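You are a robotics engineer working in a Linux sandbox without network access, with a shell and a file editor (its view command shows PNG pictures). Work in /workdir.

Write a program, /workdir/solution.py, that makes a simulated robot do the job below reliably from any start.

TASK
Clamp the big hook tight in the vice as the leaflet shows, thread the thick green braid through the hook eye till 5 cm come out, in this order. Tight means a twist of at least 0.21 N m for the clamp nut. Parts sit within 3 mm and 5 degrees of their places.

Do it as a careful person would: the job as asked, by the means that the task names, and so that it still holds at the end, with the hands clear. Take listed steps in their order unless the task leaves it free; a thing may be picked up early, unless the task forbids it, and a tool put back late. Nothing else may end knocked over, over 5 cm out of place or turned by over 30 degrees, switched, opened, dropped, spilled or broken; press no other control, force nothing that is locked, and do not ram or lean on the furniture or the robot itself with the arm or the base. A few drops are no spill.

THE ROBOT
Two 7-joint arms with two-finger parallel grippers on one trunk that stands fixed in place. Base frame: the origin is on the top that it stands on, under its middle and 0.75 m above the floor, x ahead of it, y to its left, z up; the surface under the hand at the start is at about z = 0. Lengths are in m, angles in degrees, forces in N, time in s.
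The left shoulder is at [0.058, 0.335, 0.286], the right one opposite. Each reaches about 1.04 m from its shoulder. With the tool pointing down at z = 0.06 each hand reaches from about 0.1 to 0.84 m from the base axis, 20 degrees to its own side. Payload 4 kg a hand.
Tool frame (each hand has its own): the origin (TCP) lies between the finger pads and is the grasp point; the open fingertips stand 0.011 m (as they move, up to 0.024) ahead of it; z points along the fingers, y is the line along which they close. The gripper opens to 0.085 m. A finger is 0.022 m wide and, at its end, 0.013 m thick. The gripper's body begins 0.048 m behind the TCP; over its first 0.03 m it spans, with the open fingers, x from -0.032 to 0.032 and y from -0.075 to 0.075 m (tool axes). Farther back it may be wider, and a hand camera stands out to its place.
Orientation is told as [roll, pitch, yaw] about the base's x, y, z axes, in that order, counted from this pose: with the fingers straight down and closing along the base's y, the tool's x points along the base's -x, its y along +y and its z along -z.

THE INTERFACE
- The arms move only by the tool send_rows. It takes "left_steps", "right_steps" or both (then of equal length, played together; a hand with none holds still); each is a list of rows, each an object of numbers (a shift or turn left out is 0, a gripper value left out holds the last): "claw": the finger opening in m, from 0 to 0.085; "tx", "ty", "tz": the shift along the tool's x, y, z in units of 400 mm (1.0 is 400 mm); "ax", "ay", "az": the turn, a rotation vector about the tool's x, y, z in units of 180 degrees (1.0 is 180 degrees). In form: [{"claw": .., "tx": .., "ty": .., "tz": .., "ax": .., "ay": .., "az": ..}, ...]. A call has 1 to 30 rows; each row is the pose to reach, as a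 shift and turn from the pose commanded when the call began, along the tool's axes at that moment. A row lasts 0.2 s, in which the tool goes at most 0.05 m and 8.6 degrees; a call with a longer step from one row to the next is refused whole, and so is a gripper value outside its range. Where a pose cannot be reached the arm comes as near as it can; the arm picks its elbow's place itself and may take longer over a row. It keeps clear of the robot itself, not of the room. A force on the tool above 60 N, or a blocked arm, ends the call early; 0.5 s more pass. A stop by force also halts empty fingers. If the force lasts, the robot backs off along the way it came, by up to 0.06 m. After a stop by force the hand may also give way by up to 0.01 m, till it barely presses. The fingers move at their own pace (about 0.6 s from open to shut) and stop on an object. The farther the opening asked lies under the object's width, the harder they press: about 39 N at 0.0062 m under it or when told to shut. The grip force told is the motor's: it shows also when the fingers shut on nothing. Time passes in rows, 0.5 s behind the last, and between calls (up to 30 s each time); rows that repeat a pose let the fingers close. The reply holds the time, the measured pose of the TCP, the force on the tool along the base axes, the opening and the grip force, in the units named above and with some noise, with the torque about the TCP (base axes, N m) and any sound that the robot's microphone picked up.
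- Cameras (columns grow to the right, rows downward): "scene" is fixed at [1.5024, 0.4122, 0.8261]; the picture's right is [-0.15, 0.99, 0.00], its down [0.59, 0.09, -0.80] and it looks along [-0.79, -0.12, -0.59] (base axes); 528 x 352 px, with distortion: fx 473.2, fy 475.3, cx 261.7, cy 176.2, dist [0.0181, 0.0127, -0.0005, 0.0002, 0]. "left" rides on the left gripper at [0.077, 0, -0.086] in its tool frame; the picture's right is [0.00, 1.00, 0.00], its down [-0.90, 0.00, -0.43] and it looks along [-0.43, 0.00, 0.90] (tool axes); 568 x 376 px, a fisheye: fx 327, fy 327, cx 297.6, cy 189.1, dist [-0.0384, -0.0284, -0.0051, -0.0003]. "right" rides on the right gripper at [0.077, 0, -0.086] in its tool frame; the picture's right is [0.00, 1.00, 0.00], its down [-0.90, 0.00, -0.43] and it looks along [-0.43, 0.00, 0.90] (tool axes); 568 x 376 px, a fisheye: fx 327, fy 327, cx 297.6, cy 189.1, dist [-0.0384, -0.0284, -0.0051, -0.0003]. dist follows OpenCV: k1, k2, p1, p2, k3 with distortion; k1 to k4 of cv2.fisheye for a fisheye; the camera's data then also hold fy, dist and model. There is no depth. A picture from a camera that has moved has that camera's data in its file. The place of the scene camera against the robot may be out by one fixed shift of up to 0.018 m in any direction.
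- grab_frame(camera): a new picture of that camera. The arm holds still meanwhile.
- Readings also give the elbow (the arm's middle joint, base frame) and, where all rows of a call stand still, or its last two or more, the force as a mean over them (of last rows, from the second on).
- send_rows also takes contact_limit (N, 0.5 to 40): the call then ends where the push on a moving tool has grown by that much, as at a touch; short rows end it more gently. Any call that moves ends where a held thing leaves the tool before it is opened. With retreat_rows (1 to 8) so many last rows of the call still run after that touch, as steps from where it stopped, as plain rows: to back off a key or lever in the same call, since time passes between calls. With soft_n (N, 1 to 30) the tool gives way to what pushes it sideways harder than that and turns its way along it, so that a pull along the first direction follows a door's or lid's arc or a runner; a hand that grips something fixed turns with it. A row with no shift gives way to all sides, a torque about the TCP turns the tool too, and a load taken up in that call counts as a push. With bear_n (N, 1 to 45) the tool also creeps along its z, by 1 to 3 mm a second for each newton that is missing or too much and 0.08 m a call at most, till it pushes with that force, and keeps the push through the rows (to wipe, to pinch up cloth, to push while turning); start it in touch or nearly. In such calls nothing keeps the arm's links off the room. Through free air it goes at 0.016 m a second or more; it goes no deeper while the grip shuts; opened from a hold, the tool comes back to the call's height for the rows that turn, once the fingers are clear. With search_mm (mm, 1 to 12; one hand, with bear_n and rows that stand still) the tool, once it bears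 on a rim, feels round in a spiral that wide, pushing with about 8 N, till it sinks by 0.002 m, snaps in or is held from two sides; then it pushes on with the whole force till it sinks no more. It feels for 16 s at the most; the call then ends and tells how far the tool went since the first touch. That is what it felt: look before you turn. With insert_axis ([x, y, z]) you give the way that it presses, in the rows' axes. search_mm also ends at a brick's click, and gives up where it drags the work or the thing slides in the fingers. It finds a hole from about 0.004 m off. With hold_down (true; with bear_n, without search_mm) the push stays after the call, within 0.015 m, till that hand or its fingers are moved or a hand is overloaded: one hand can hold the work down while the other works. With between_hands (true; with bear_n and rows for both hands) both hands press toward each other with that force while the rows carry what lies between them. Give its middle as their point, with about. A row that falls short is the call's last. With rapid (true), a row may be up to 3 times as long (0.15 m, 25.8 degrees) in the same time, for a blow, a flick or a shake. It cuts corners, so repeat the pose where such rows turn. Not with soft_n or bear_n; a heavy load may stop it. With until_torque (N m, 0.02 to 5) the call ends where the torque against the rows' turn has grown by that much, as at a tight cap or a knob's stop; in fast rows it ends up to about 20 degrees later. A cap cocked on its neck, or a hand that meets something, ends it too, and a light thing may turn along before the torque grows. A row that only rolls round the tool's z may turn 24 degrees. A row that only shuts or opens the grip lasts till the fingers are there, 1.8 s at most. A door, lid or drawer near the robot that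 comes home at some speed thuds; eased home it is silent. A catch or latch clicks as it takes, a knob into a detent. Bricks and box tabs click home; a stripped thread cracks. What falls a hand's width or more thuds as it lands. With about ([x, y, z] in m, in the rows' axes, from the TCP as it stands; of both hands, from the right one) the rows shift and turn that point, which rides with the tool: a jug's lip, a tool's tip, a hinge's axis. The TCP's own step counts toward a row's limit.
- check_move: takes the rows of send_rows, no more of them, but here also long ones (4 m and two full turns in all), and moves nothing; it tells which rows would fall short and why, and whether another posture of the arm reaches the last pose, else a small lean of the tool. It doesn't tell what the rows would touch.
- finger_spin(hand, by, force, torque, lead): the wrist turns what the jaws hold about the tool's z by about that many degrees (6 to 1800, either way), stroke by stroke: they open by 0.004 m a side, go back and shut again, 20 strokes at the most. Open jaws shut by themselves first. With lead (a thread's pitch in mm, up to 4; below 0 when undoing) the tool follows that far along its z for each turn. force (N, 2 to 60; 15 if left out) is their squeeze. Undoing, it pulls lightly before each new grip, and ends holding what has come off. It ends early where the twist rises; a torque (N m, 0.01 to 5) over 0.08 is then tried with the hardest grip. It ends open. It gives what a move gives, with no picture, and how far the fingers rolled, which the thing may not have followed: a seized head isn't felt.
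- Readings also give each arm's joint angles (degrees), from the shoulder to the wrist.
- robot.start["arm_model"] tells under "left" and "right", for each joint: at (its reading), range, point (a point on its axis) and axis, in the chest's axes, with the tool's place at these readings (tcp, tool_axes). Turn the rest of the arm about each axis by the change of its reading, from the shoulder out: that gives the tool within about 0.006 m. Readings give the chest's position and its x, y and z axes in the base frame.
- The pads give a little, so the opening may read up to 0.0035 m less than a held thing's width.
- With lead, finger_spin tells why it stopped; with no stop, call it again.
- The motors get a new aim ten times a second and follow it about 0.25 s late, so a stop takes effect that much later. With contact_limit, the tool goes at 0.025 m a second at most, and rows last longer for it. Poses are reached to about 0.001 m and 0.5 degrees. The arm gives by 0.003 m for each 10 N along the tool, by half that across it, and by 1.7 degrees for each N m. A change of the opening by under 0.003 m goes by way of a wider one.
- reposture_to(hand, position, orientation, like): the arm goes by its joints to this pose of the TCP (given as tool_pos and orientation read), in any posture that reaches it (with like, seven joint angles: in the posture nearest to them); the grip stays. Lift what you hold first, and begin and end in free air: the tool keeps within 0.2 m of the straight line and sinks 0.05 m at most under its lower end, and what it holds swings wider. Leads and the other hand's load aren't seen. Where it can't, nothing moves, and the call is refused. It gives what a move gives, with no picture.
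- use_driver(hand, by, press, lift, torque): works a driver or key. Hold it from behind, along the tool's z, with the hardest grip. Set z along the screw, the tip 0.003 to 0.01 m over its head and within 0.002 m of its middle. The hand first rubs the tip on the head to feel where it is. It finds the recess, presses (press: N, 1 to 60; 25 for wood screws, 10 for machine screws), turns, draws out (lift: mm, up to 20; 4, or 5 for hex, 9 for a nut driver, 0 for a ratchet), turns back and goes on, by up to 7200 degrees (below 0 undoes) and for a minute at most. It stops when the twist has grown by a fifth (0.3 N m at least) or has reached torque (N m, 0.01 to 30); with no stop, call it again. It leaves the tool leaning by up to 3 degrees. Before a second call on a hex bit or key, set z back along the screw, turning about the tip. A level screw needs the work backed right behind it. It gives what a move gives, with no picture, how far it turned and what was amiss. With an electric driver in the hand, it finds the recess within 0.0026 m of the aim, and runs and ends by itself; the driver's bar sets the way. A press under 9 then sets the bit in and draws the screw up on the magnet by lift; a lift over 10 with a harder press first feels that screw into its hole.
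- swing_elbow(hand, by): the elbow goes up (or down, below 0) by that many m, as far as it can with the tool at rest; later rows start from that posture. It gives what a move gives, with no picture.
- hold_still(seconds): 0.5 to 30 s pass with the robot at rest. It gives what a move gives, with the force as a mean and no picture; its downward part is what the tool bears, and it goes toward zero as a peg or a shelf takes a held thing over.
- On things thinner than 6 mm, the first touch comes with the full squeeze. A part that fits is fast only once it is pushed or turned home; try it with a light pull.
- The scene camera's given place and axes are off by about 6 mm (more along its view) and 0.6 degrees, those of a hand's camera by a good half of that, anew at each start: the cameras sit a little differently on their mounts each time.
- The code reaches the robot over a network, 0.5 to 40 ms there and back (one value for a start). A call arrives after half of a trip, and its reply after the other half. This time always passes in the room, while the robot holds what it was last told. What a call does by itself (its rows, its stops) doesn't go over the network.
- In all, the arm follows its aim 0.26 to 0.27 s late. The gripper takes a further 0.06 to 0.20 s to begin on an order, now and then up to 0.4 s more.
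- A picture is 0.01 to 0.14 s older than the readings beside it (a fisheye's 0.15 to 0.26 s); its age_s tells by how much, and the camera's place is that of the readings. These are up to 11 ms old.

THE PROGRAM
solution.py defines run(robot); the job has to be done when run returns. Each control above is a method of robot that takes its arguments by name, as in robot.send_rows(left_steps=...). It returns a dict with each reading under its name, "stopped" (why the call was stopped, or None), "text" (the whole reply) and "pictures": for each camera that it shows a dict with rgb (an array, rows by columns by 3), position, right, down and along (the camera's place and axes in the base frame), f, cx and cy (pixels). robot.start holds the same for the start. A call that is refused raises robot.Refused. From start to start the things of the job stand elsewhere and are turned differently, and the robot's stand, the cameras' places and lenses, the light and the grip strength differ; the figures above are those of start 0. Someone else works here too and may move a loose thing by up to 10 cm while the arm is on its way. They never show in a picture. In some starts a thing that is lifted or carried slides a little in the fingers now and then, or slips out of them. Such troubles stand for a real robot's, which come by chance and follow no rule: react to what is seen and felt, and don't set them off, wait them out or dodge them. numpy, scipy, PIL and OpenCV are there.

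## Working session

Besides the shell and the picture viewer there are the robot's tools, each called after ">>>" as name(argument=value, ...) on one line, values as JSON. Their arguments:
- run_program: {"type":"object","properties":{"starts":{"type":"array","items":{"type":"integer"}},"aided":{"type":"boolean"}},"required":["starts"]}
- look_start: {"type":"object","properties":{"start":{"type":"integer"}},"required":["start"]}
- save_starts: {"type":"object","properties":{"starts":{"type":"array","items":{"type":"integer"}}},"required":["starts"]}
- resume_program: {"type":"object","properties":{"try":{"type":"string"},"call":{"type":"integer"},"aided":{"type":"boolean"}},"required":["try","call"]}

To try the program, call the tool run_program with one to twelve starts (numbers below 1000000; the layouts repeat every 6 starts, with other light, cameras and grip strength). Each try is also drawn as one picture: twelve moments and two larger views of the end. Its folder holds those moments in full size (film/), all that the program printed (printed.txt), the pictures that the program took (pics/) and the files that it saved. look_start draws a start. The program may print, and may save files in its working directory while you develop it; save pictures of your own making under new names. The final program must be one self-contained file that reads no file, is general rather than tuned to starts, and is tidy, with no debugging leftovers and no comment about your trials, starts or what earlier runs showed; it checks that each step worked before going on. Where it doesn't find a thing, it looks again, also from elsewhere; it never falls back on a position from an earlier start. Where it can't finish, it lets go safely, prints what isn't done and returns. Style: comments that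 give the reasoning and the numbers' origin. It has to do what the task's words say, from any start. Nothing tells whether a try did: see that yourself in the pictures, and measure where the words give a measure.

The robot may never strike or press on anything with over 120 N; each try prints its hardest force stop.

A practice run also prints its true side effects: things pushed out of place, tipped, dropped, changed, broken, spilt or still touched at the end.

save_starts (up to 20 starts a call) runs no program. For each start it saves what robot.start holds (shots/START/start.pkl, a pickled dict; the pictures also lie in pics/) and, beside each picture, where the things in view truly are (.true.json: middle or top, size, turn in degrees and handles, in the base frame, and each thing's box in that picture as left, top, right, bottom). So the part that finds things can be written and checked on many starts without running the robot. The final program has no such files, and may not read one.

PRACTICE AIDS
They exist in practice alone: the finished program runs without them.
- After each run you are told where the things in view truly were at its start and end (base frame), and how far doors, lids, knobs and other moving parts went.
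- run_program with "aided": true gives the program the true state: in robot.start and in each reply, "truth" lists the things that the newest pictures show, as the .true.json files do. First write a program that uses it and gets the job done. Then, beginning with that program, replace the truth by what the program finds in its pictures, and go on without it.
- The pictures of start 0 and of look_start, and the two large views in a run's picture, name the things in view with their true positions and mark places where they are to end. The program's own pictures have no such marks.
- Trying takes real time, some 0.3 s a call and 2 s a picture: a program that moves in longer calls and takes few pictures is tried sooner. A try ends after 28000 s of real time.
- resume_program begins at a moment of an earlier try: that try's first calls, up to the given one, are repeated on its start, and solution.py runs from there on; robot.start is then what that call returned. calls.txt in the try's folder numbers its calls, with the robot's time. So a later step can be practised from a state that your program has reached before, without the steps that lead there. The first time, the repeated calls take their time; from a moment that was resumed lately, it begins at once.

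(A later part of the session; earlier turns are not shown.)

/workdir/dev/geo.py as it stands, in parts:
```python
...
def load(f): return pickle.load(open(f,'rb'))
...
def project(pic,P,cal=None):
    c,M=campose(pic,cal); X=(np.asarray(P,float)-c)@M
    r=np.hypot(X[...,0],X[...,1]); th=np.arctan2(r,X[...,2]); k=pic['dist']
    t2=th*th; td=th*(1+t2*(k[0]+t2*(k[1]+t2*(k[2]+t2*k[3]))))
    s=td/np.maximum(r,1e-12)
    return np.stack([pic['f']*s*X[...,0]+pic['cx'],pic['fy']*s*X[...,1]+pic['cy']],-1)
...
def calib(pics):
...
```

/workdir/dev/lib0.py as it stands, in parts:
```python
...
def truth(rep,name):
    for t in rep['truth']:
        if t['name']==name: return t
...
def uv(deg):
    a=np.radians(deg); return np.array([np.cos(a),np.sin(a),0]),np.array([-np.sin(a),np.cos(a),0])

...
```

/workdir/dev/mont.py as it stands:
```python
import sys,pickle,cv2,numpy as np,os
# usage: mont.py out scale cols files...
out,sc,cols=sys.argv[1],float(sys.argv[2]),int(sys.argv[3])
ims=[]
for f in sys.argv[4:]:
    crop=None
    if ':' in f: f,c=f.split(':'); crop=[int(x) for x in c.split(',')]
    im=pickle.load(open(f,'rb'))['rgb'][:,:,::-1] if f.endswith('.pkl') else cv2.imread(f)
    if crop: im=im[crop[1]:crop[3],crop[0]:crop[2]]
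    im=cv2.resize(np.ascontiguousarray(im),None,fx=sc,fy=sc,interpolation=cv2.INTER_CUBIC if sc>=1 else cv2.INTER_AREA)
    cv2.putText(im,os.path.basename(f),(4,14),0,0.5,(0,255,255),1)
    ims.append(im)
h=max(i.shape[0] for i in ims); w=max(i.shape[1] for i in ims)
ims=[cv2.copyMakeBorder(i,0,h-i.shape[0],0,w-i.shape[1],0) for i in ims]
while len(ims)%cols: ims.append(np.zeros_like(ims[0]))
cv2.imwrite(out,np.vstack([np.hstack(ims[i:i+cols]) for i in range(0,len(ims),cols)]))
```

>>> run_program(starts=[12,13,14,15,16,17,18,19], aided=true)

```text
start 12: the program ran to its end; ended at 180 s after 163 calls; force stops 0; side effects: sea braid is still touched; picture: runs/013_start12/film.png
truly, at the start (base frame, m): big hook middle [0.658, 0.279, 0.023], turned 40.0 degrees; clamp disc middle [0.746, 0.354, 0.015], turned 40.0 degrees; clamp nut middle [0.8, 0.399, 0.019], turned 40.0 degrees; thick green braid middle [0.634, 0.391, 0.012]; hook eye top [0.705, 0.294, 0.023], turned 40.0 degrees; kitchen scale middle [0.417, 0.445, 0.009], turned 45.0 degrees; kitchen scale tare button middle [0.517, 0.423, 0.019], slid to -0.0 (shut 0.0, open 0.002); rubber stamp middle [0.431, 0.629, 0.039], turned 135.0 degrees; lid middle [0.279, 0.633, 0.059], turned 45.0 degrees; vice leaflet middle [0.24, 0.184, 0.133], turned 45.0 degrees; batch card middle [0.601, 0.566, 0.0], turned 49.0 degrees; batch card middle [0.527, 0.647, 0.0], turned 45.0 degrees; rig tub middle [0.279, 0.633, 0.03], turned 45.0 degrees; tying vice middle [0.495, 0.177, 0.053], turned 45.0 degrees; ink pad middle [0.453, 0.742, 0.008], turned 45.0 degrees; vice parts board middle [0.68, 0.37, 0.011], turned 40.0 degrees
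truly, at the end (base frame, m): big hook middle [0.493, 0.174, 0.078], turned 45.0 degrees; clamp disc middle [0.47, 0.151, 0.086], turned 40.0 degrees; clamp nut middle [0.47, 0.152, 0.109], turned 40.0 degrees; thick green braid middle [0.546, 0.307, 0.022]; hook eye top [0.538, 0.193, 0.078], turned 45.0 degrees; tying vice middle [0.495, 0.177, 0.053], turned 45.0 degrees; kitchen scale tare button middle [0.517, 0.423, 0.019], slid to -0.0 (shut 0.0, open 0.002); vice parts board middle [0.68, 0.37, 0.011], turned 40.0 degrees; kitchen scale middle [0.417, 0.445, 0.009], turned 45.0 degrees; vice leaflet middle [0.24, 0.184, 0.133], turned 45.0 degrees; batch card middle [0.601, 0.566, 0.0], turned 49.0 degrees; rubber stamp middle [0.431, 0.629, 0.039], turned 135.0 degrees; batch card middle [0.527, 0.647, 0.0], turned 45.0 degrees
truly, parts that move: kitchen scale tare button slides from 0 (shut) to 2 (open) mm: -0 at the start, -0 to -0 on the way, -0 at the end; ink pad lid turns from 0 (shut) to 180 (open) degrees: 180 at the start, 180 to 180 on the way, 180 at the end; hook box lid turns from 0 (shut) to 160 (open) degrees: -0 at the start, -0 to -0 on the way, -0 at the end
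83.0 stopped in row 10 (left hand): the force on the tool changed by as much as was a
hook [0.493, 0.174, 0.078]
113.9 stopped in row 12 (left hand): the force on the tool changed by as much as was a
clamp disc 0.1038 [0.47, 0.151, 0.086]
139.4 stopped in row 6 (left hand): the force on the tool changed by as much as was as
clamp nut 0.1262 [0.47, 0.152, 0.109]
[[0.63, 0.429, 0.01], [0.493, 0.235, 0.062], [0.533, 0.201, 0.074], [0.63, 0.429, 0.01]]

start 13: the program ran to its end; ended at 190 s after 165 calls; force stops 0; side effects: sea braid is still touched; picture: runs/013_start13/film.png
truly, at the start (base frame, m): big hook middle [0.67, 0.288, 0.023], turned 44.0 degrees; clamp disc middle [0.752, 0.368, 0.015], turned 44.0 degrees; clamp nut middle [0.803, 0.417, 0.019], turned 44.0 degrees; thick green braid middle [0.637, 0.397, 0.012]; hook eye top [0.715, 0.305, 0.023], turned 44.0 degrees; vice leaflet middle [0.227, 0.182, 0.133], turned 38.0 degrees; tying vice middle [0.495, 0.177, 0.053], turned 45.0 degrees; kitchen scale tare button middle [0.517, 0.423, 0.019], slid to -0.0 (shut 0.0, open 0.002); kitchen scale middle [0.417, 0.445, 0.009], turned 45.0 degrees; rubber stamp middle [0.431, 0.629, 0.039], turned 135.0 degrees; lid middle [0.279, 0.633, 0.059], turned 45.0 degrees; batch card middle [0.601, 0.566, 0.0], turned 49.0 degrees; rig tub middle [0.279, 0.633, 0.03], turned 45.0 degrees; batch card middle [0.527, 0.647, 0.0], turned 45.0 degrees; vice parts board middle [0.685, 0.38, 0.011], turned 44.0 degrees
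truly, at the end (base frame, m): big hook middle [0.493, 0.175, 0.078], turned 46.0 degrees; clamp disc middle [0.471, 0.152, 0.086], turned 45.0 degrees; clamp nut middle [0.47, 0.152, 0.109], turned 45.0 degrees; thick green braid middle [0.547, 0.307, 0.023]; hook eye top [0.538, 0.194, 0.078], turned 46.0 degrees; tying vice middle [0.495, 0.177, 0.053], turned 45.0 degrees; kitchen scale tare button middle [0.517, 0.423, 0.019], slid to -0.0 (shut 0.0, open 0.002); kitchen scale middle [0.417, 0.445, 0.009], turned 45.0 degrees; vice parts board middle [0.685, 0.38, 0.011], turned 44.0 degrees; vice leaflet middle [0.227, 0.182, 0.133], turned 38.0 degrees; batch card middle [0.601, 0.566, 0.0], turned 49.0 degrees; rubber stamp middle [0.431, 0.629, 0.039], turned 135.0 degrees; batch card middle [0.527, 0.647, 0.0], turned 45.0 degrees
truly, parts that move: kitchen scale tare button slides from 0 (shut) to 2 (open) mm: -0 at the start, -0 to -0 on the way, -0 at the end
86.8 stopped in row 9 (left hand): the force on the tool changed by as much as was as
hook [0.493, 0.175, 0.078]
119.6 stopped in row 13 (left hand): the force on the tool changed by as much as was a
clamp disc 0.1029 [0.471, 0.152, 0.086]
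147.3 stopped in row 4 (left hand): the force on the tool changed by as much as was as
clamp nut 0.1281 [0.47, 0.152, 0.109]
[[0.627, 0.434, 0.01], [0.492, 0.232, 0.065], [0.537, 0.206, 0.081], [0.627, 0.434, 0.01]]

start 14: the program ran to its end; ended at 184 s after 163 calls; force stops 0; side effects: sea braid is still touched; picture: runs/013_start14/film.png
truly, at the start (base frame, m): big hook middle [0.674, 0.281, 0.023], turned 45.0 degrees; clamp disc middle [0.755, 0.362, 0.015], turned 45.0 degrees; clamp nut middle [0.805, 0.412, 0.019], turned 45.0 degrees; thick green braid middle [0.64, 0.39, 0.012]; hook eye top [0.719, 0.299, 0.023], turned 45.0 degrees; kitchen scale middle [0.417, 0.445, 0.009], turned 45.0 degrees; kitchen scale tare button middle [0.517, 0.423, 0.019], slid to -0.0 (shut 0.0, open 0.002); rubber stamp middle [0.431, 0.629, 0.039], turned 135.0 degrees; lid middle [0.279, 0.633, 0.059], turned 45.0 degrees; vice leaflet middle [0.241, 0.162, 0.133], turned 46.0 degrees; rig tub middle [0.279, 0.633, 0.03], turned 45.0 degrees; tying vice middle [0.495, 0.177, 0.053], turned 45.0 degrees; batch card middle [0.601, 0.566, 0.0], turned 49.0 degrees; batch card middle [0.527, 0.647, 0.0], turned 45.0 degrees; hook box lid middle [0.124, 0.51, 0.029], turned to -0.0 degrees (shut 0.0, open 160.0); ink pad middle [0.453, 0.742, 0.008], turned 45.0 degrees
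truly, at the end (base frame, m): big hook middle [0.493, 0.174, 0.078], turned 45.0 degrees; clamp disc middle [0.471, 0.152, 0.086], turned 41.0 degrees; clamp nut middle [0.47, 0.152, 0.109], turned 46.0 degrees; thick green braid middle [0.55, 0.305, 0.022]; hook eye top [0.538, 0.193, 0.078], turned 45.0 degrees; tying vice middle [0.495, 0.177, 0.053], turned 45.0 degrees; kitchen scale tare button middle [0.517, 0.423, 0.019], slid to -0.0 (shut 0.0, open 0.002); kitchen scale middle [0.417, 0.445, 0.009], turned 45.0 degrees; vice parts board middle [0.688, 0.373, 0.011], turned 45.0 degrees; vice leaflet middle [0.241, 0.162, 0.133], turned 46.0 degrees; batch card middle [0.601, 0.566, 0.0], turned 49.0 degrees; rubber stamp middle [0.431, 0.629, 0.039], turned 135.0 degrees; batch card middle [0.527, 0.647, 0.0], turned 45.0 degrees
truly, parts that move: kitchen scale tare button slides from 0 (shut) to 2 (open) mm: -0 at the start, -0 to -0 on the way, -0 at the end; hook box lid turns from 0 (shut) to 160 (open) degrees: -0 at the start, -0 to -0 on the way, -0 at the end
81.3 stopped in row 10 (left hand): the force on the tool changed by as much as was a
hook [0.493, 0.174, 0.078]
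112.5 stopped in row 12 (left hand): the force on the tool changed by as much as was a
clamp disc 0.1051 [0.471, 0.152, 0.086]
141.6 stopped in row 6 (left hand): the force on the tool changed by as much as was as
clamp nut 0.1263 [0.47, 0.152, 0.109]
[[0.631, 0.426, 0.01], [0.492, 0.241, 0.025], [0.531, 0.202, 0.082], [0.631, 0.426, 0.01]]

start 15: the program ran to its end; ended at 181 s after 165 calls; force stops 0; side effects: sea braid is still touched; picture: runs/013_start15/film.png
truly, at the start (base frame, m): big hook middle [0.659, 0.254, 0.023], turned 44.0 degrees; clamp disc middle [0.742, 0.334, 0.015], turned 44.0 degrees; clamp nut middle [0.792, 0.383, 0.019], turned 44.0 degrees; thick green braid middle [0.627, 0.364, 0.012]; hook eye top [0.704, 0.272, 0.023], turned 44.0 degrees; kitchen scale middle [0.417, 0.445, 0.009], turned 45.0 degrees; kitchen scale tare button middle [0.517, 0.423, 0.019], slid to -0.0 (shut 0.0, open 0.002); lid middle [0.279, 0.633, 0.059], turned 45.0 degrees; rubber stamp middle [0.431, 0.629, 0.039], turned 135.0 degrees; rig tub middle [0.279, 0.633, 0.03], turned 45.0 degrees; vice leaflet middle [0.222, 0.18, 0.133], turned 40.0 degrees; tying vice middle [0.495, 0.177, 0.053], turned 45.0 degrees; hook box lid middle [0.124, 0.51, 0.029], turned to -0.0 degrees (shut 0.0, open 160.0); batch card middle [0.601, 0.566, 0.0], turned 49.0 degrees; batch card middle [0.527, 0.647, 0.0], turned 45.0 degrees; hook box middle [0.124, 0.51, 0.013], turned 69.0 degrees
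truly, at the end (base frame, m): big hook middle [0.493, 0.175, 0.078], turned 45.0 degrees; clamp disc middle [0.471, 0.152, 0.086], turned 41.0 degrees; clamp nut middle [0.47, 0.152, 0.109], turned 50.0 degrees; thick green braid middle [0.545, 0.294, 0.023]; hook eye top [0.538, 0.193, 0.078], turned 45.0 degrees; tying vice middle [0.495, 0.177, 0.053], turned 45.0 degrees; vice parts board middle [0.675, 0.346, 0.011], turned 44.0 degrees; kitchen scale middle [0.417, 0.445, 0.009], turned 45.0 degrees; vice leaflet middle [0.222, 0.18, 0.133], turned 40.0 degrees; batch card middle [0.601, 0.566, 0.0], turned 49.0 degrees; rubber stamp middle [0.431, 0.629, 0.039], turned 135.0 degrees; batch card middle [0.527, 0.647, 0.0], turned 45.0 degrees
truly, parts that move: kitchen scale tare button slides from 0 (shut) to 2 (open) mm: -0 at the start, -0 to -0 on the way, -0 at the end; hook box lid turns from 0 (shut) to 160 (open) degrees: -0 at the start, -0 to -0 on the way, -0 at the end
83.0 stopped in row 10 (left hand): the force on the tool changed by as much as was a
hook [0.493, 0.175, 0.078]
113.2 stopped in row 12 (left hand): the force on the tool changed by as much as was a
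clamp disc 0.1045 [0.471, 0.152, 0.086]
141.5 stopped in row 4 (left hand): the force on the tool changed by as much as was as
clamp nut 0.1298 [0.47, 0.152, 0.109]
[[0.62, 0.401, 0.01], [0.489, 0.239, 0.024], [0.523, 0.196, 0.082], [0.62, 0.401, 0.01]]

start 16: the program ran to its end; ended at 187 s after 165 calls; force stops 0; side effects: sea braid is still touched; picture: runs/013_start16/film.png
truly, at the start (base frame, m): big hook middle [0.657, 0.269, 0.023], turned 41.0 degrees; clamp disc middle [0.745, 0.344, 0.015], turned 41.0 degrees; clamp nut middle [0.798, 0.39, 0.019], turned 41.0 degrees; thick green braid middle [0.632, 0.38, 0.012]; hook eye top [0.704, 0.284, 0.023], turned 41.0 degrees; vice leaflet middle [0.246, 0.169, 0.133], turned 48.0 degrees; lid middle [0.279, 0.633, 0.059], turned 45.0 degrees; rubber stamp middle [0.431, 0.629, 0.039], turned 135.0 degrees; kitchen scale middle [0.417, 0.445, 0.009], turned 45.0 degrees; rig tub middle [0.279, 0.633, 0.03], turned 45.0 degrees; tying vice middle [0.495, 0.177, 0.053], turned 45.0 degrees; kitchen scale tare button middle [0.517, 0.423, 0.019], slid to -0.0 (shut 0.0, open 0.002); batch card middle [0.527, 0.647, 0.0], turned 45.0 degrees; ink pad middle [0.453, 0.742, 0.008], turned 45.0 degrees; batch card middle [0.601, 0.566, 0.0], turned 49.0 degrees; hook box lid middle [0.124, 0.51, 0.029], turned to -0.0 degrees (shut 0.0, open 160.0)
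truly, at the end (base frame, m): big hook middle [0.493, 0.175, 0.078], turned 45.0 degrees; clamp disc middle [0.471, 0.152, 0.086], turned 34.0 degrees; clamp nut middle [0.47, 0.152, 0.109], turned 41.0 degrees; thick green braid middle [0.546, 0.301, 0.023]; hook eye top [0.538, 0.193, 0.078], turned 45.0 degrees; tying vice middle [0.495, 0.177, 0.053], turned 45.0 degrees; kitchen scale tare button middle [0.517, 0.423, 0.019], slid to -0.0 (shut 0.0, open 0.002); vice parts board middle [0.678, 0.36, 0.011], turned 41.0 degrees; kitchen scale middle [0.417, 0.445, 0.009], turned 45.0 degrees; vice leaflet middle [0.246, 0.169, 0.133], turned 48.0 degrees; batch card middle [0.601, 0.566, 0.0], turned 49.0 degrees; rubber stamp middle [0.431, 0.629, 0.039], turned 135.0 degrees; batch card middle [0.527, 0.647, 0.0], turned 45.0 degrees
truly, parts that move: kitchen scale tare button slides from 0 (shut) to 2 (open) mm: -0 at the start, -0 to -0 on the way, -0 at the end; hook box lid turns from 0 (shut) to 160 (open) degrees: -0 at the start, -0 to -0 on the way, -0 at the end; ink pad lid turns from 0 (shut) to 180 (open) degrees: 180 at the start, 180 to 180 on the way, 180 at the end
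85.8 stopped in row 7 (left hand): the force on the tool changed by as much as was as
hook [0.493, 0.174, 0.078]
117.3 stopped in row 13 (left hand): the force on the tool changed by as much as was a
clamp disc 0.1035 [0.471, 0.152, 0.086]
146.8 stopped in row 6 (left hand): the force on the tool changed by as much as was as
clamp nut 0.126 [0.47, 0.152, 0.109]
[[0.626, 0.418, 0.01], [0.49, 0.239, 0.023], [0.534, 0.2, 0.082], [0.626, 0.418, 0.01]]

start 17: the program ran to its end; ended at 187 s after 165 calls; force stops 0; side effects: sea braid is still touched; picture: runs/013_start17/film.png
truly, at the start (base frame, m): big hook middle [0.677, 0.264, 0.023], turned 43.0 degrees; clamp disc middle [0.761, 0.344, 0.015], turned 43.0 degrees; clamp nut middle [0.812, 0.392, 0.019], turned 43.0 degrees; thick green braid middle [0.646, 0.374, 0.012]; hook eye top [0.723, 0.281, 0.023], turned 43.0 degrees; rubber stamp middle [0.431, 0.629, 0.039], turned 135.0 degrees; lid middle [0.279, 0.633, 0.059], turned 45.0 degrees; batch card middle [0.527, 0.647, 0.0], turned 45.0 degrees; vice leaflet middle [0.23, 0.176, 0.133], turned 48.0 degrees; ink pad middle [0.453, 0.742, 0.008], turned 45.0 degrees; rig tub middle [0.279, 0.633, 0.03], turned 45.0 degrees; kitchen scale middle [0.417, 0.445, 0.009], turned 45.0 degrees; batch card middle [0.601, 0.566, 0.0], turned 49.0 degrees; kitchen scale tare button middle [0.517, 0.423, 0.019], slid to -0.0 (shut 0.0, open 0.002); tying vice middle [0.495, 0.177, 0.053], turned 45.0 degrees; ink pad lid middle [0.401, 0.794, 0.016], turned to 180.0 degrees (shut 0.0, open 180.0)
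truly, at the end (base frame, m): big hook middle [0.493, 0.174, 0.078], turned 45.0 degrees; clamp disc middle [0.471, 0.151, 0.086], turned 43.0 degrees; clamp nut middle [0.47, 0.152, 0.109], turned 47.0 degrees; thick green braid middle [0.553, 0.299, 0.022]; hook eye top [0.538, 0.193, 0.078], turned 45.0 degrees; tying vice middle [0.495, 0.176, 0.053], turned 45.0 degrees; kitchen scale tare button middle [0.517, 0.423, 0.019], slid to -0.0 (shut 0.0, open 0.002); vice parts board middle [0.694, 0.356, 0.011], turned 43.0 degrees; kitchen scale middle [0.417, 0.445, 0.009], turned 45.0 degrees; vice leaflet middle [0.23, 0.176, 0.133], turned 48.0 degrees; batch card middle [0.601, 0.566, 0.0], turned 49.0 degrees; rubber stamp middle [0.431, 0.629, 0.039], turned 135.0 degrees; batch card middle [0.527, 0.647, 0.0], turned 45.0 degrees
truly, parts that move: kitchen scale tare button slides from 0 (shut) to 2 (open) mm: -0 at the start, -0 to -0 on the way, -0 at the end; ink pad lid turns from 0 (shut) to 180 (open) degrees: 180 at the start, 180 to 180 on the way, 180 at the end; hook box lid turns from 0 (shut) to 160 (open) degrees: -0 at the start, -0 to -0 on the way, -0 at the end
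87.0 stopped in row 10 (left hand): the force on the tool changed by as much as was a
hook [0.493, 0.175, 0.078]
117.7 stopped in row 13 (left hand): the force on the tool changed by as much as was a
clamp disc 0.1037 [0.471, 0.152, 0.086]
147.4 stopped in row 6 (left hand): the force on the tool changed by as much as was as
clamp nut 0.1264 [0.47, 0.152, 0.109]
[[0.64, 0.412, 0.01], [0.492, 0.234, 0.062], [0.533, 0.202, 0.075], [0.64, 0.412, 0.01]]

start 18: the program ran to its end; ended at 185 s after 165 calls; force stops 0; side effects: sea braid is still touched; picture: runs/013_start18/film.png
truly, at the start (base frame, m): big hook middle [0.658, 0.28, 0.023], turned 40.0 degrees; clamp disc middle [0.746, 0.354, 0.015], turned 40.0 degrees; clamp nut middle [0.8, 0.399, 0.019], turned 40.0 degrees; thick green braid middle [0.634, 0.391, 0.012]; hook eye top [0.705, 0.294, 0.023], turned 40.0 degrees; vice leaflet middle [0.24, 0.184, 0.133], turned 45.0 degrees; tying vice middle [0.495, 0.177, 0.053], turned 45.0 degrees; kitchen scale middle [0.417, 0.445, 0.009], turned 45.0 degrees; kitchen scale tare button middle [0.517, 0.424, 0.019], slid to -0.0 (shut 0.0, open 0.002); rubber stamp middle [0.431, 0.629, 0.039], turned 135.0 degrees; lid middle [0.279, 0.633, 0.059], turned 45.0 degrees; rig tub middle [0.279, 0.633, 0.03], turned 45.0 degrees; batch card middle [0.601, 0.566, 0.0], turned 49.0 degrees; batch card middle [0.527, 0.647, 0.0], turned 45.0 degrees; vice parts board middle [0.68, 0.37, 0.011], turned 40.0 degrees
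truly, at the end (base frame, m): big hook middle [0.492, 0.175, 0.078], turned 45.0 degrees; clamp disc middle [0.47, 0.151, 0.086], turned 40.0 degrees; clamp nut middle [0.47, 0.152, 0.109], turned 50.0 degrees; thick green braid middle [0.548, 0.308, 0.022]; hook eye top [0.538, 0.193, 0.078], turned 45.0 degrees; tying vice middle [0.495, 0.177, 0.053], turned 45.0 degrees; kitchen scale tare button middle [0.517, 0.424, 0.019], slid to -0.0 (shut 0.0, open 0.002); vice parts board middle [0.68, 0.37, 0.011], turned 40.0 degrees; kitchen scale middle [0.417, 0.445, 0.009], turned 45.0 degrees; vice leaflet middle [0.24, 0.184, 0.133], turned 45.0 degrees; batch card middle [0.601, 0.566, 0.0], turned 49.0 degrees; rubber stamp middle [0.431, 0.629, 0.039], turned 135.0 degrees; batch card middle [0.527, 0.647, 0.0], turned 45.0 degrees
truly, parts that move: kitchen scale tare button slides from 0 (shut) to 2 (open) mm: -0 at the start, -0 to -0 on the way, -0 at the end
83.6 stopped in row 9 (left hand): the force on the tool changed by as much as was as
hook [0.492, 0.175, 0.078]
114.6 stopped in row 13 (left hand): the force on the tool changed by as much as was a
clamp disc 0.1041 [0.47, 0.151, 0.086]
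144.5 stopped in row 6 (left hand): the force on the tool changed by as much as was as
clamp nut 0.126 [0.47, 0.152, 0.109]
[[0.629, 0.429, 0.01], [0.494, 0.235, 0.059], [0.534, 0.205, 0.079], [0.629, 0.429, 0.01]]

start 19: the program ran to its end; ended at 181 s after 165 calls; force stops 0; side effects: sea braid is still touched; picture: runs/013_start19/film.png
truly, at the start (base frame, m): big hook middle [0.67, 0.288, 0.023], turned 44.0 degrees; clamp disc middle [0.752, 0.368, 0.015], turned 44.0 degrees; clamp nut middle [0.803, 0.417, 0.019], turned 44.0 degrees; thick green braid middle [0.637, 0.397, 0.012]; hook eye top [0.715, 0.305, 0.023], turned 44.0 degrees; rubber stamp middle [0.431, 0.629, 0.039], turned 135.0 degrees; kitchen scale middle [0.417, 0.445, 0.009], turned 45.0 degrees; kitchen scale tare button middle [0.517, 0.423, 0.019], slid to -0.0 (shut 0.0, open 0.002); lid middle [0.279, 0.633, 0.059], turned 45.0 degrees; rig tub middle [0.279, 0.633, 0.03], turned 45.0 degrees; batch card middle [0.527, 0.647, 0.0], turned 45.0 degrees; batch card middle [0.601, 0.566, 0.0], turned 49.0 degrees; vice leaflet middle [0.227, 0.182, 0.133], turned 38.0 degrees; ink pad middle [0.453, 0.742, 0.008], turned 45.0 degrees; tying vice middle [0.495, 0.177, 0.053], turned 45.0 degrees; ink pad lid middle [0.401, 0.794, 0.016], turned to 180.0 degrees (shut 0.0, open 180.0)
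truly, at the end (base frame, m): big hook middle [0.493, 0.175, 0.078], turned 45.0 degrees; clamp disc middle [0.47, 0.152, 0.086], turned 44.0 degrees; clamp nut middle [0.47, 0.152, 0.109], turned 46.0 degrees; thick green braid middle [0.55, 0.311, 0.023]; hook eye top [0.538, 0.193, 0.078], turned 45.0 degrees; tying vice middle [0.495, 0.177, 0.053], turned 45.0 degrees; kitchen scale tare button middle [0.517, 0.423, 0.019], slid to -0.0 (shut 0.0, open 0.002); kitchen scale middle [0.417, 0.445, 0.009], turned 45.0 degrees; vice parts board middle [0.685, 0.38, 0.011], turned 44.0 degrees; vice leaflet middle [0.227, 0.182, 0.133], turned 38.0 degrees; batch card middle [0.601, 0.566, 0.0], turned 49.0 degrees; rubber stamp middle [0.431, 0.629, 0.039], turned 135.0 degrees; batch card middle [0.527, 0.647, 0.0], turned 45.0 degrees
truly, parts that move: kitchen scale tare button slides from 0 (shut) to 2 (open) mm: -0 at the start, -0 to -0 on the way, -0 at the end; ink pad lid turns from 0 (shut) to 180 (open) degrees: 180 at the start, 180 to 180 on the way, 180 at the end; hook box lid turns from 0 (shut) to 160 (open) degrees: -0 at the start, -0 to -0 on the way, -0 at the end
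82.2 stopped in row 9 (left hand): the force on the tool changed by as much as was as
hook [0.493, 0.175, 0.078]
112.8 stopped in row 12 (left hand): the force on the tool changed by as much as was a
clamp disc 0.1029 [0.47, 0.152, 0.086]
140.4 stopped in row 5 (left hand): the force on the tool changed by as much as was as
clamp nut 0.1276 [0.47, 0.152, 0.109]
[[0.63, 0.435, 0.01], [0.498, 0.231, 0.073], [0.531, 0.202, 0.081], [0.63, 0.435, 0.01]]
```

```bash
cd /workdir; for s in 12 13 14 15 16 17 18 19; do echo == $s; grep -E '^[hdn][123] ' runs/013_start$s/log.txt | tr -d '[]' | awk '{printf "%s %.1f %.1f %.1f t%s w%.1f F%s | ", $1,$2*1000,$3*1000,$4*1000,$6,$7*1000,$8} NR%3==0{print ""}'; done; python dev/mont.py v/a.png 1.2 4 $(for s in 12 13 14 15 16 17 18 19; do echo runs/013_start$s/l1.pkl:170,110,430,310 runs/013_start$s/r1.pkl:170,110,430,310; done)
```

```text
== 12
h1 29.8 19.4 15.7 t0 w4.4 F25.3 | h2 29.8 19.6 15.5 t0 w4.4 F25.3 | h3 29.7 19.2 15.3 t0 w4.4 F25.0 | 
d1 0.1 -0.0 16.9 t1 w47.7 F28.8 | d2 0.3 0.3 17.0 t1 w47.7 F28.5 | d3 0.0 0.3 16.9 t1 w47.7 F29.3 | 
n1 0.2 0.2 17.5 t0 w31.2 F28.8 | n2 0.1 -0.1 17.5 t0 w31.2 F28.6 | n3 0.6 0.0 17.8 t0 w31.2 F28.2 | 
== 13
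h1 29.7 18.9 16.1 t1 w4.6 F20.2 | h2 29.9 18.7 16.4 t0 w4.6 F20.3 | h3 29.5 19.5 16.4 t0 w4.6 F20.4 | 
d1 -0.9 0.1 16.5 t0 w48.1 F23.6 | d2 -0.2 -0.0 16.1 t0 w48.1 F23.8 | d3 -0.4 0.4 16.7 t0 w48.1 F24.1 | 
n1 1.2 -0.5 19.1 t0 w31.0 F23.5 | n2 1.2 0.6 19.3 t0 w31.0 F23.7 | n3 0.8 0.1 19.5 t1 w31.0 F23.9 | 
== 14
h1 29.3 19.0 16.0 t1 w4.3 F22.9 | h2 29.3 18.8 15.6 t1 w4.3 F21.9 | h3 29.6 19.2 16.1 t0 w4.3 F23.0 | 
d1 0.3 -0.0 18.1 t0 w47.9 F25.0 | d2 0.7 -0.3 17.9 t0 w47.9 F26.1 | d3 0.5 -0.4 18.7 t0 w47.9 F25.9 | 
n1 0.5 -0.0 17.6 t1 w31.0 F26.1 | n2 0.0 -0.1 17.6 t1 w31.0 F25.9 | n3 0.4 0.1 17.5 t1 w31.0 F25.4 | 
== 15
h1 29.9 19.3 15.4 t0 w4.5 F36.1 | h2 29.5 18.6 15.9 t0 w4.5 F36.2 | h3 30.1 18.7 15.3 t0 w4.5 F36.0 | 
d1 0.4 0.3 17.5 t0 w48.0 F39.9 | d2 -0.1 -0.4 18.1 t0 w48.0 F39.5 | d3 0.2 0.2 18.2 t0 w48.0 F39.1 | 
n1 1.9 0.0 18.3 t1 w30.9 F40.0 | n2 -0.3 -0.4 15.1 t1 w30.2 F37.3 | n3 -0.5 -0.6 14.3 t1 w30.2 F36.7 | 
== 16
h1 29.3 18.9 15.6 t0 w4.6 F32.2 | h2 29.5 19.4 16.7 t7 w4.0 F32.5 | h3 29.3 19.0 16.5 t6 w4.0 F31.7 | 
d1 -0.2 0.2 16.7 t0 w48.1 F35.9 | d2 0.4 -0.1 16.6 t0 w47.3 F33.9 | d3 0.1 -0.4 16.6 t0 w47.3 F33.9 | 
n1 0.5 0.4 17.5 t1 w31.1 F35.7 | n2 0.2 0.3 17.6 t1 w31.1 F36.3 | n3 0.5 0.3 16.9 t1 w31.1 F35.8 | 
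== 17
h1 29.2 18.6 15.0 t0 w4.1 F25.3 | h2 29.8 18.8 14.8 t1 w4.1 F25.7 | h3 29.9 19.1 14.5 t0 w4.1 F25.3 | 
d1 -0.2 0.7 16.9 t0 w47.8 F28.8 | d2 -0.7 -0.5 17.0 t0 w47.8 F28.6 | d3 -0.5 0.4 17.4 t0 w47.8 F28.7 | 
n1 1.0 -0.0 17.3 t0 w31.3 F28.7 | n2 0.0 0.2 17.5 t0 w30.8 F28.9 | n3 0.2 -0.4 17.6 t0 w30.8 F28.8 | 
== 18
h1 28.6 19.6 16.6 t0 w4.3 F34.6 | h2 28.0 18.6 16.6 t0 w4.3 F34.8 | h3 28.0 19.2 16.7 t0 w4.3 F35.2 | 
d1 -0.2 -0.2 17.3 t1 w47.4 F38.4 | d2 0.7 0.5 17.2 t0 w47.4 F39.0 | d3 0.4 -0.4 17.8 t0 w47.4 F38.9 | 
n1 2.0 0.2 17.7 t1 w31.6 F38.9 | n2 1.0 -0.4 17.4 t2 w30.9 F39.2 | n3 1.2 0.4 16.8 t1 w30.9 F39.0 | 
== 19
h1 29.5 19.3 15.4 t0 w4.3 F22.9 | h2 29.6 19.4 15.3 t0 w4.3 F23.5 | h3 30.0 19.0 15.5 t0 w4.3 F23.8 | 
d1 0.1 -0.3 16.1 t0 w48.4 F26.1 | d2 0.6 0.5 16.5 t0 w48.4 F26.4 | d3 0.5 -0.5 16.8 t1 w48.4 F26.5 | 
n1 0.6 0.6 18.3 t1 w31.0 F26.6 | n2 0.1 0.1 18.1 t1 w31.0 F26.4 | n3 0.8 -0.1 18.6 t1 w31.0 F26.9 | 
```

View /workdir/v/a.png

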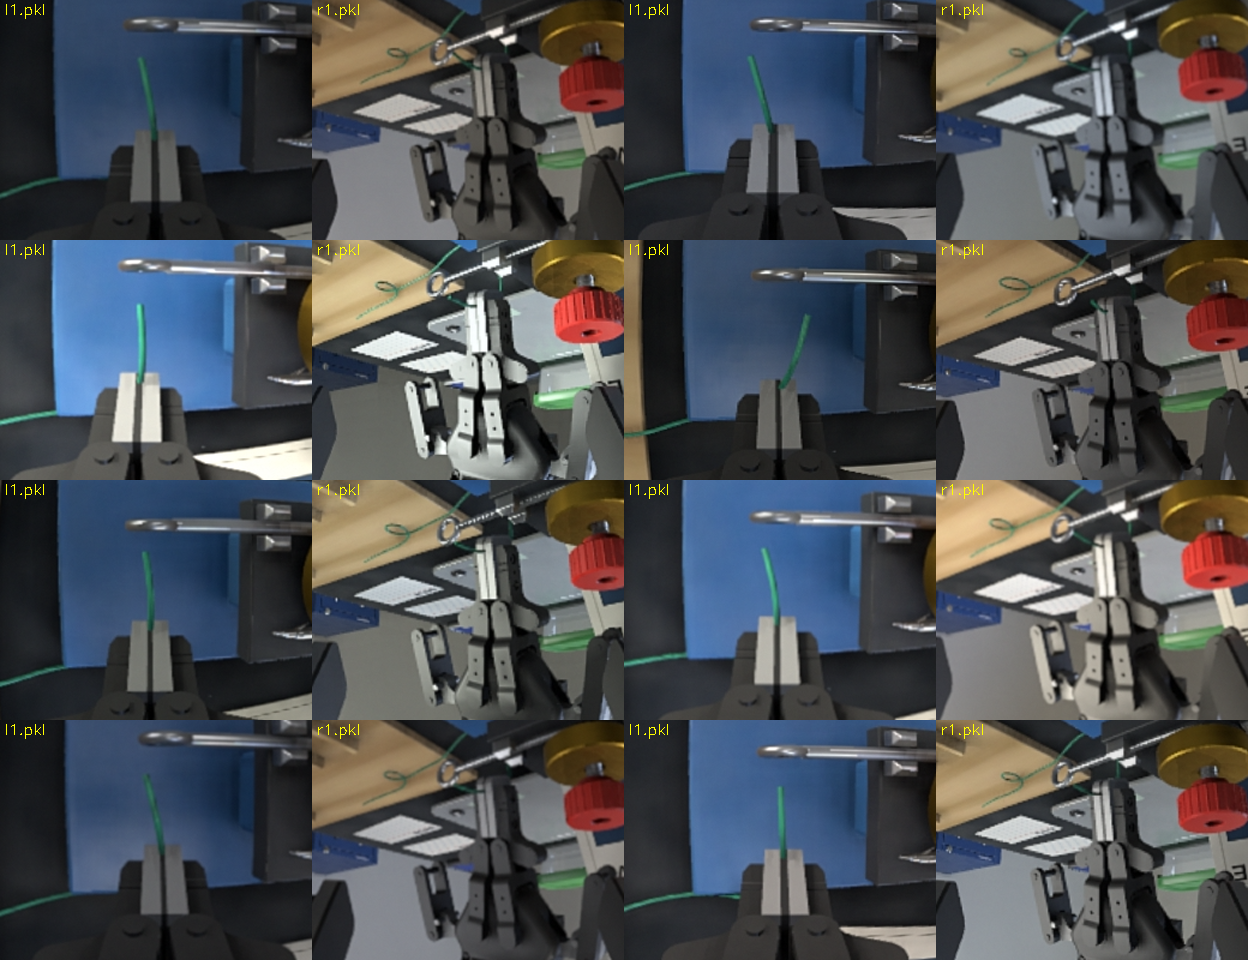

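```bash
cd /workdir; python dev/mont.py v/a.png 0.6 4 $(for s in 12 14 15 17; do for n in o0 o1 o2 c4; do echo runs/013_start$s/$n.pkl; done; done) $(for s in 12 14 15 17; do for n in h0 h2 d2 n2; do echo runs/013_start$s/$n.pkl; done; done | head -8)
```

```text
(no output)
```

View /workdir/v/a.png

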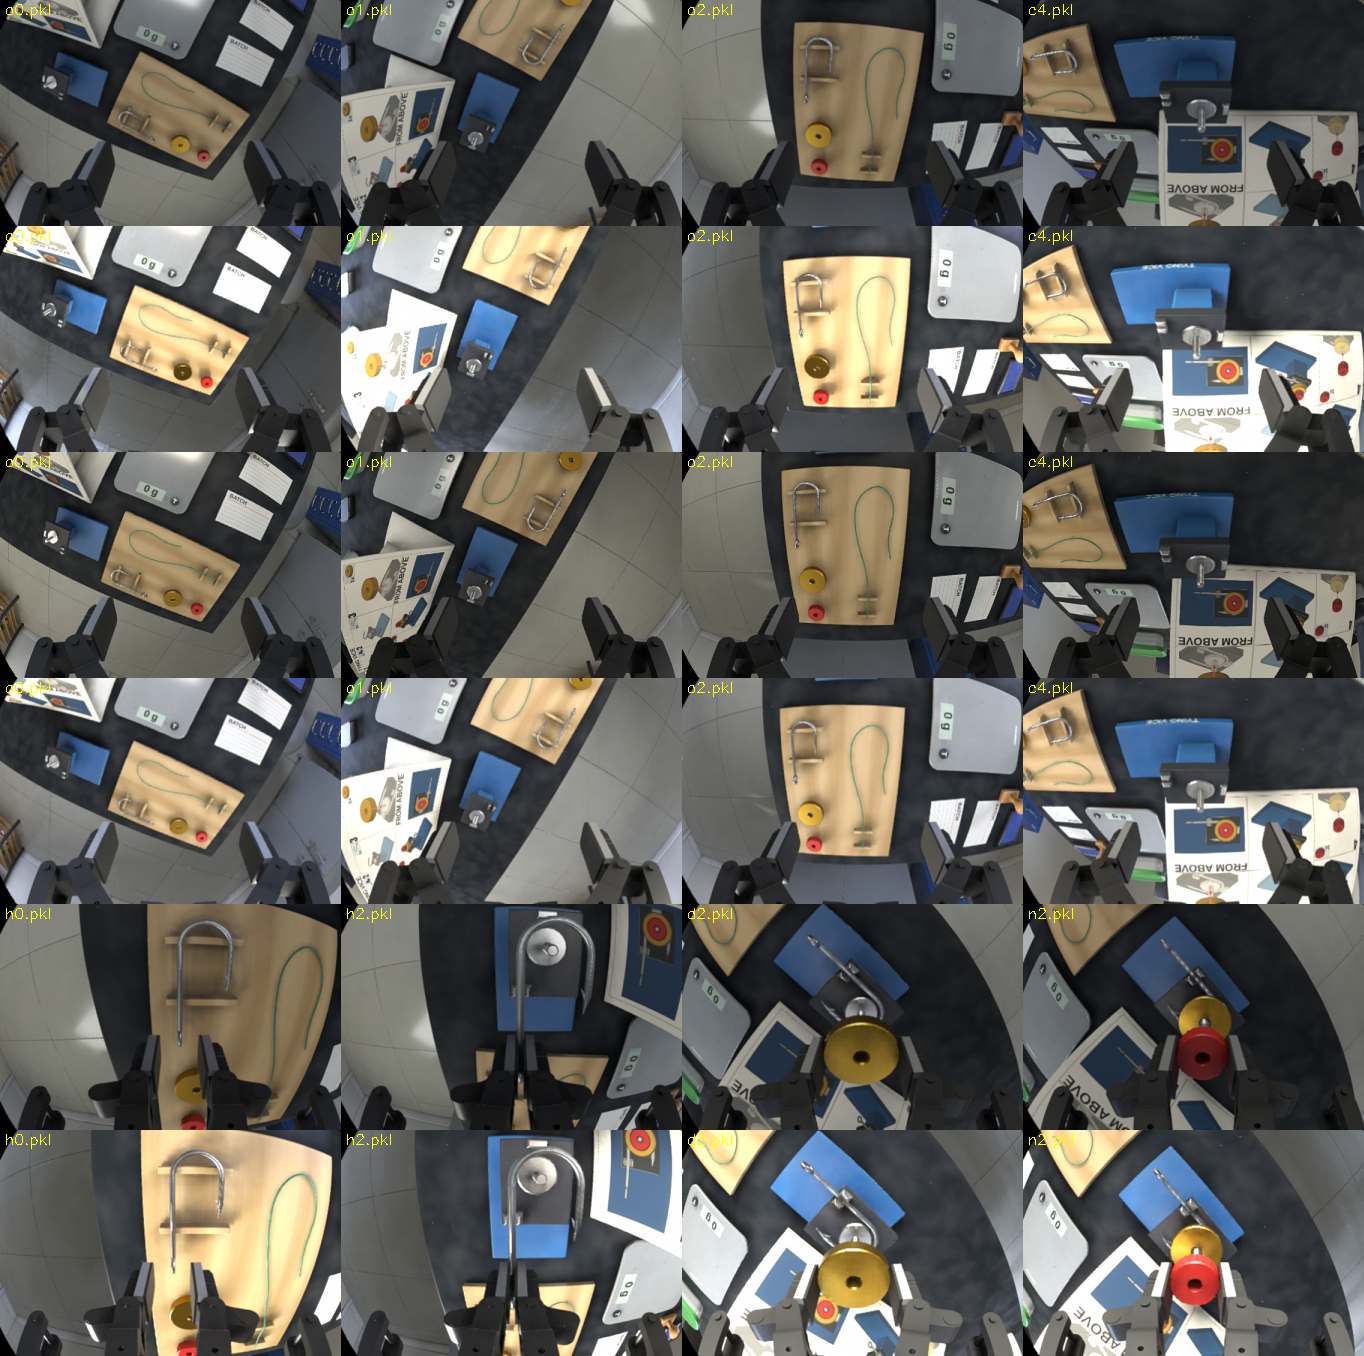

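```bash
cd /workdir; cat > dev/t4.py <<'E'
import sys; sys.path.insert(0,'dev')
from geo import *
from lib0 import uv,truth
import io,contextlib
cals={}
for s in range(12,20):
    d=f'runs/013_start{s}/'
    print(s)
    cl=calib([load(d+f'c{i}.pkl') for i in range(7)]); cr=calib([load(d+f'k{i}.pkl') for i in range(7)])
    cals[s]=(cl,cr)
    def col(n,P):
        p=load(d+n+'.pkl'); x,y=np.round(project(p,P,cl)).astype(int); c=p['rgb'][y-1:y+2,x-1:x+2].reshape(-1,3).mean(0); return ' '.join('%3d'%k for k in c)
    p=load(d+'o2.pkl'); hk=truth(p,'big hook'); hu,hv=uv(hk['yaw']); D=np.array(truth(p,'clamp disc')['centre']); N=np.array(truth(p,'clamp nut')['centre'])
    u,v=uv(45)
    b=load(d+'b0.pkl'); tip=np.array(max(truth(b,'thick green braid')['corners'],key=lambda c:c[0]))
    im=b['rgb'].astype(float); x,y=np.round(project(b,tip-0.02*hu,cl)).astype(int); w=im[y,x-6:x+7]; g=w[np.argmax(w[:,1]/w[:,0])]
    print('  wood',col('o2',D+0.045*hv),'| disc',col('o2',D+0.012*hu+[0,0,.006]),'|',col('d0',D+0.012*hu+[0,0,.006]),'| nut',col('n0',N+0.01*hu+[0,0,.009]),'| base',col('c2',np.array([.495,.177,.012])+0.05*u),'| table',col('c2',np.array([.495,.177,.0])-0.07*v),'| braid',g)
pickle.dump(cals,open('dev/cals.pkl','wb'))
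E
python dev/t4.py
```

```text
12
927 1866 med 0.2122723987218714 cal mm [-0.35  2.32  0.27] deg [-0.152  0.145  0.109] sd [0.1  0.1  3.59 0.35 0.38 0.59]
875 1944 med 0.1993895055657111 cal mm [ 1.75 -1.   -1.38] deg [-0.156 -0.276 -0.182] sd [0.11 0.1  3.55 0.34 0.39 0.56]
  wood 134 113  81 | disc 157 125  42 | 148 118  41 | nut 140  49  47 | base  55  79 116 | table  29  31  34 | braid [49. 95. 76.]
13
688 1709 med 0.19197060753693312 cal mm [ 1.18  4.3  -0.93] deg [-0.161  0.12  -0.378] sd [0.15 0.12 3.1  0.45 0.58 0.9 ]
836 1519 med 0.20692103458934852 cal mm [ 1.33  1.57 -0.59] deg [ 0.298 -0.022  0.251] sd [0.11 0.1  2.25 0.36 0.43 0.63]
  wood 180 152 113 | disc 190 153  58 | 162 126  44 | nut 189  68  64 | base  77 110 161 | table  42  45  49 | braid [ 47. 104.  84.]
14
714 1632 med 0.20996481816997326 cal mm [ 4.45  1.33 -3.61] deg [0.03  0.275 0.244] sd [0.22 0.12 9.75 0.39 0.42 0.7 ]
698 1649 med 0.20501166959518585 cal mm [ 2.1   2.35 29.16] deg [-0.164 -0.167 -0.007] sd [0.13 0.19 7.41 0.42 0.53 0.8 ]
  wood 254 216 147 | disc  95  71  21 | 246 202  81 | nut 254 107 100 | base  73 114 171 | table  45  47  51 | braid [ 63. 141. 104.]
15
703 1626 med 0.19966244609491085 cal mm [ -1.24  -0.91 -20.42] deg [0.036 0.36  0.006] sd [0.13 0.12 4.79 0.39 0.44 0.65]
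727 1811 med 0.20393495775077228 cal mm [-2.08  0.15 -0.87] deg [0.097 0.196 0.372] sd [0.12 0.1  3.83 0.36 0.41 0.62]
  wood 150 125  86 | disc 144 112  35 | 159 126  43 | nut 152  55  49 | base  72  97 134 | table  39  41  41 | braid [ 50. 100.  77.]
16
917 1865 med 0.17982349235845926 cal mm [ 1.21 -1.23 -8.71] deg [0.015 0.225 0.513] sd [0.11 0.09 3.73 0.31 0.36 0.52]
703 1748 med 0.18371989077585768 cal mm [-2.28 -0.76 -0.08] deg [ 0.09  -0.24   0.348] sd [0.12 0.1  3.32 0.37 0.45 0.63]
  wood 154 130  90 | disc  83  65  17 | 175 142  49 | nut 163  57  57 | base  63  96 143 | table  38  42  44 | braid [ 55. 123. 101.]
17
814 1630 med 0.2212698458386243 cal mm [ 0.46 -1.13  3.88] deg [-0.249 -0.065  0.009] sd [0.1  0.1  2.59 0.35 0.37 0.63]
896 1670 med 0.2149025368543751 cal mm [ 3.17  0.47 -0.78] deg [-0.139  0.12   0.285] sd [0.12 0.12 2.06 0.38 0.43 0.58]
  wood 210 176 127 | disc 237 190  67 | 193 154  58 | nut 233  72  69 | base  71 107 155 | table  43  44  48 | braid [ 80. 152. 125.]
18
781 1550 med 0.21039531304056813 cal mm [-1.7   5.31  2.47] deg [ 0.007 -0.369  0.098] sd [0.1  0.11 2.74 0.37 0.38 0.63]
927 1766 med 0.24196908540425177 cal mm [ -3.73  -2.05 -27.23] deg [-0.245 -0.032  0.766] sd [0.13 0.12 3.24 0.38 0.47 0.72]
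  wood 149 123  91 | disc 151 117  42 | 159 125  41 | nut 147  62  60 | base  64  86 124 | table  33  34  37 | braid [52. 97. 79.]
19
737 1998 med 0.21223775090391855 cal mm [ -2.19   1.13 -22.06] deg [-0.418  0.013  0.036] sd [0.14 0.12 6.27 0.42 0.51 0.75]
676 1767 med 0.17685471963122923 cal mm [-0.12 -1.57  2.28] deg [ 0.105  0.214 -0.342] sd [0.12 0.11 5.54 0.38 0.47 0.69]
  wood 165 134  95 | disc 179 138  50 | 187 145  50 | nut 217  70  67 | base  68  99 143 | table  39  41  43 | braid [ 62. 118.  95.]
```

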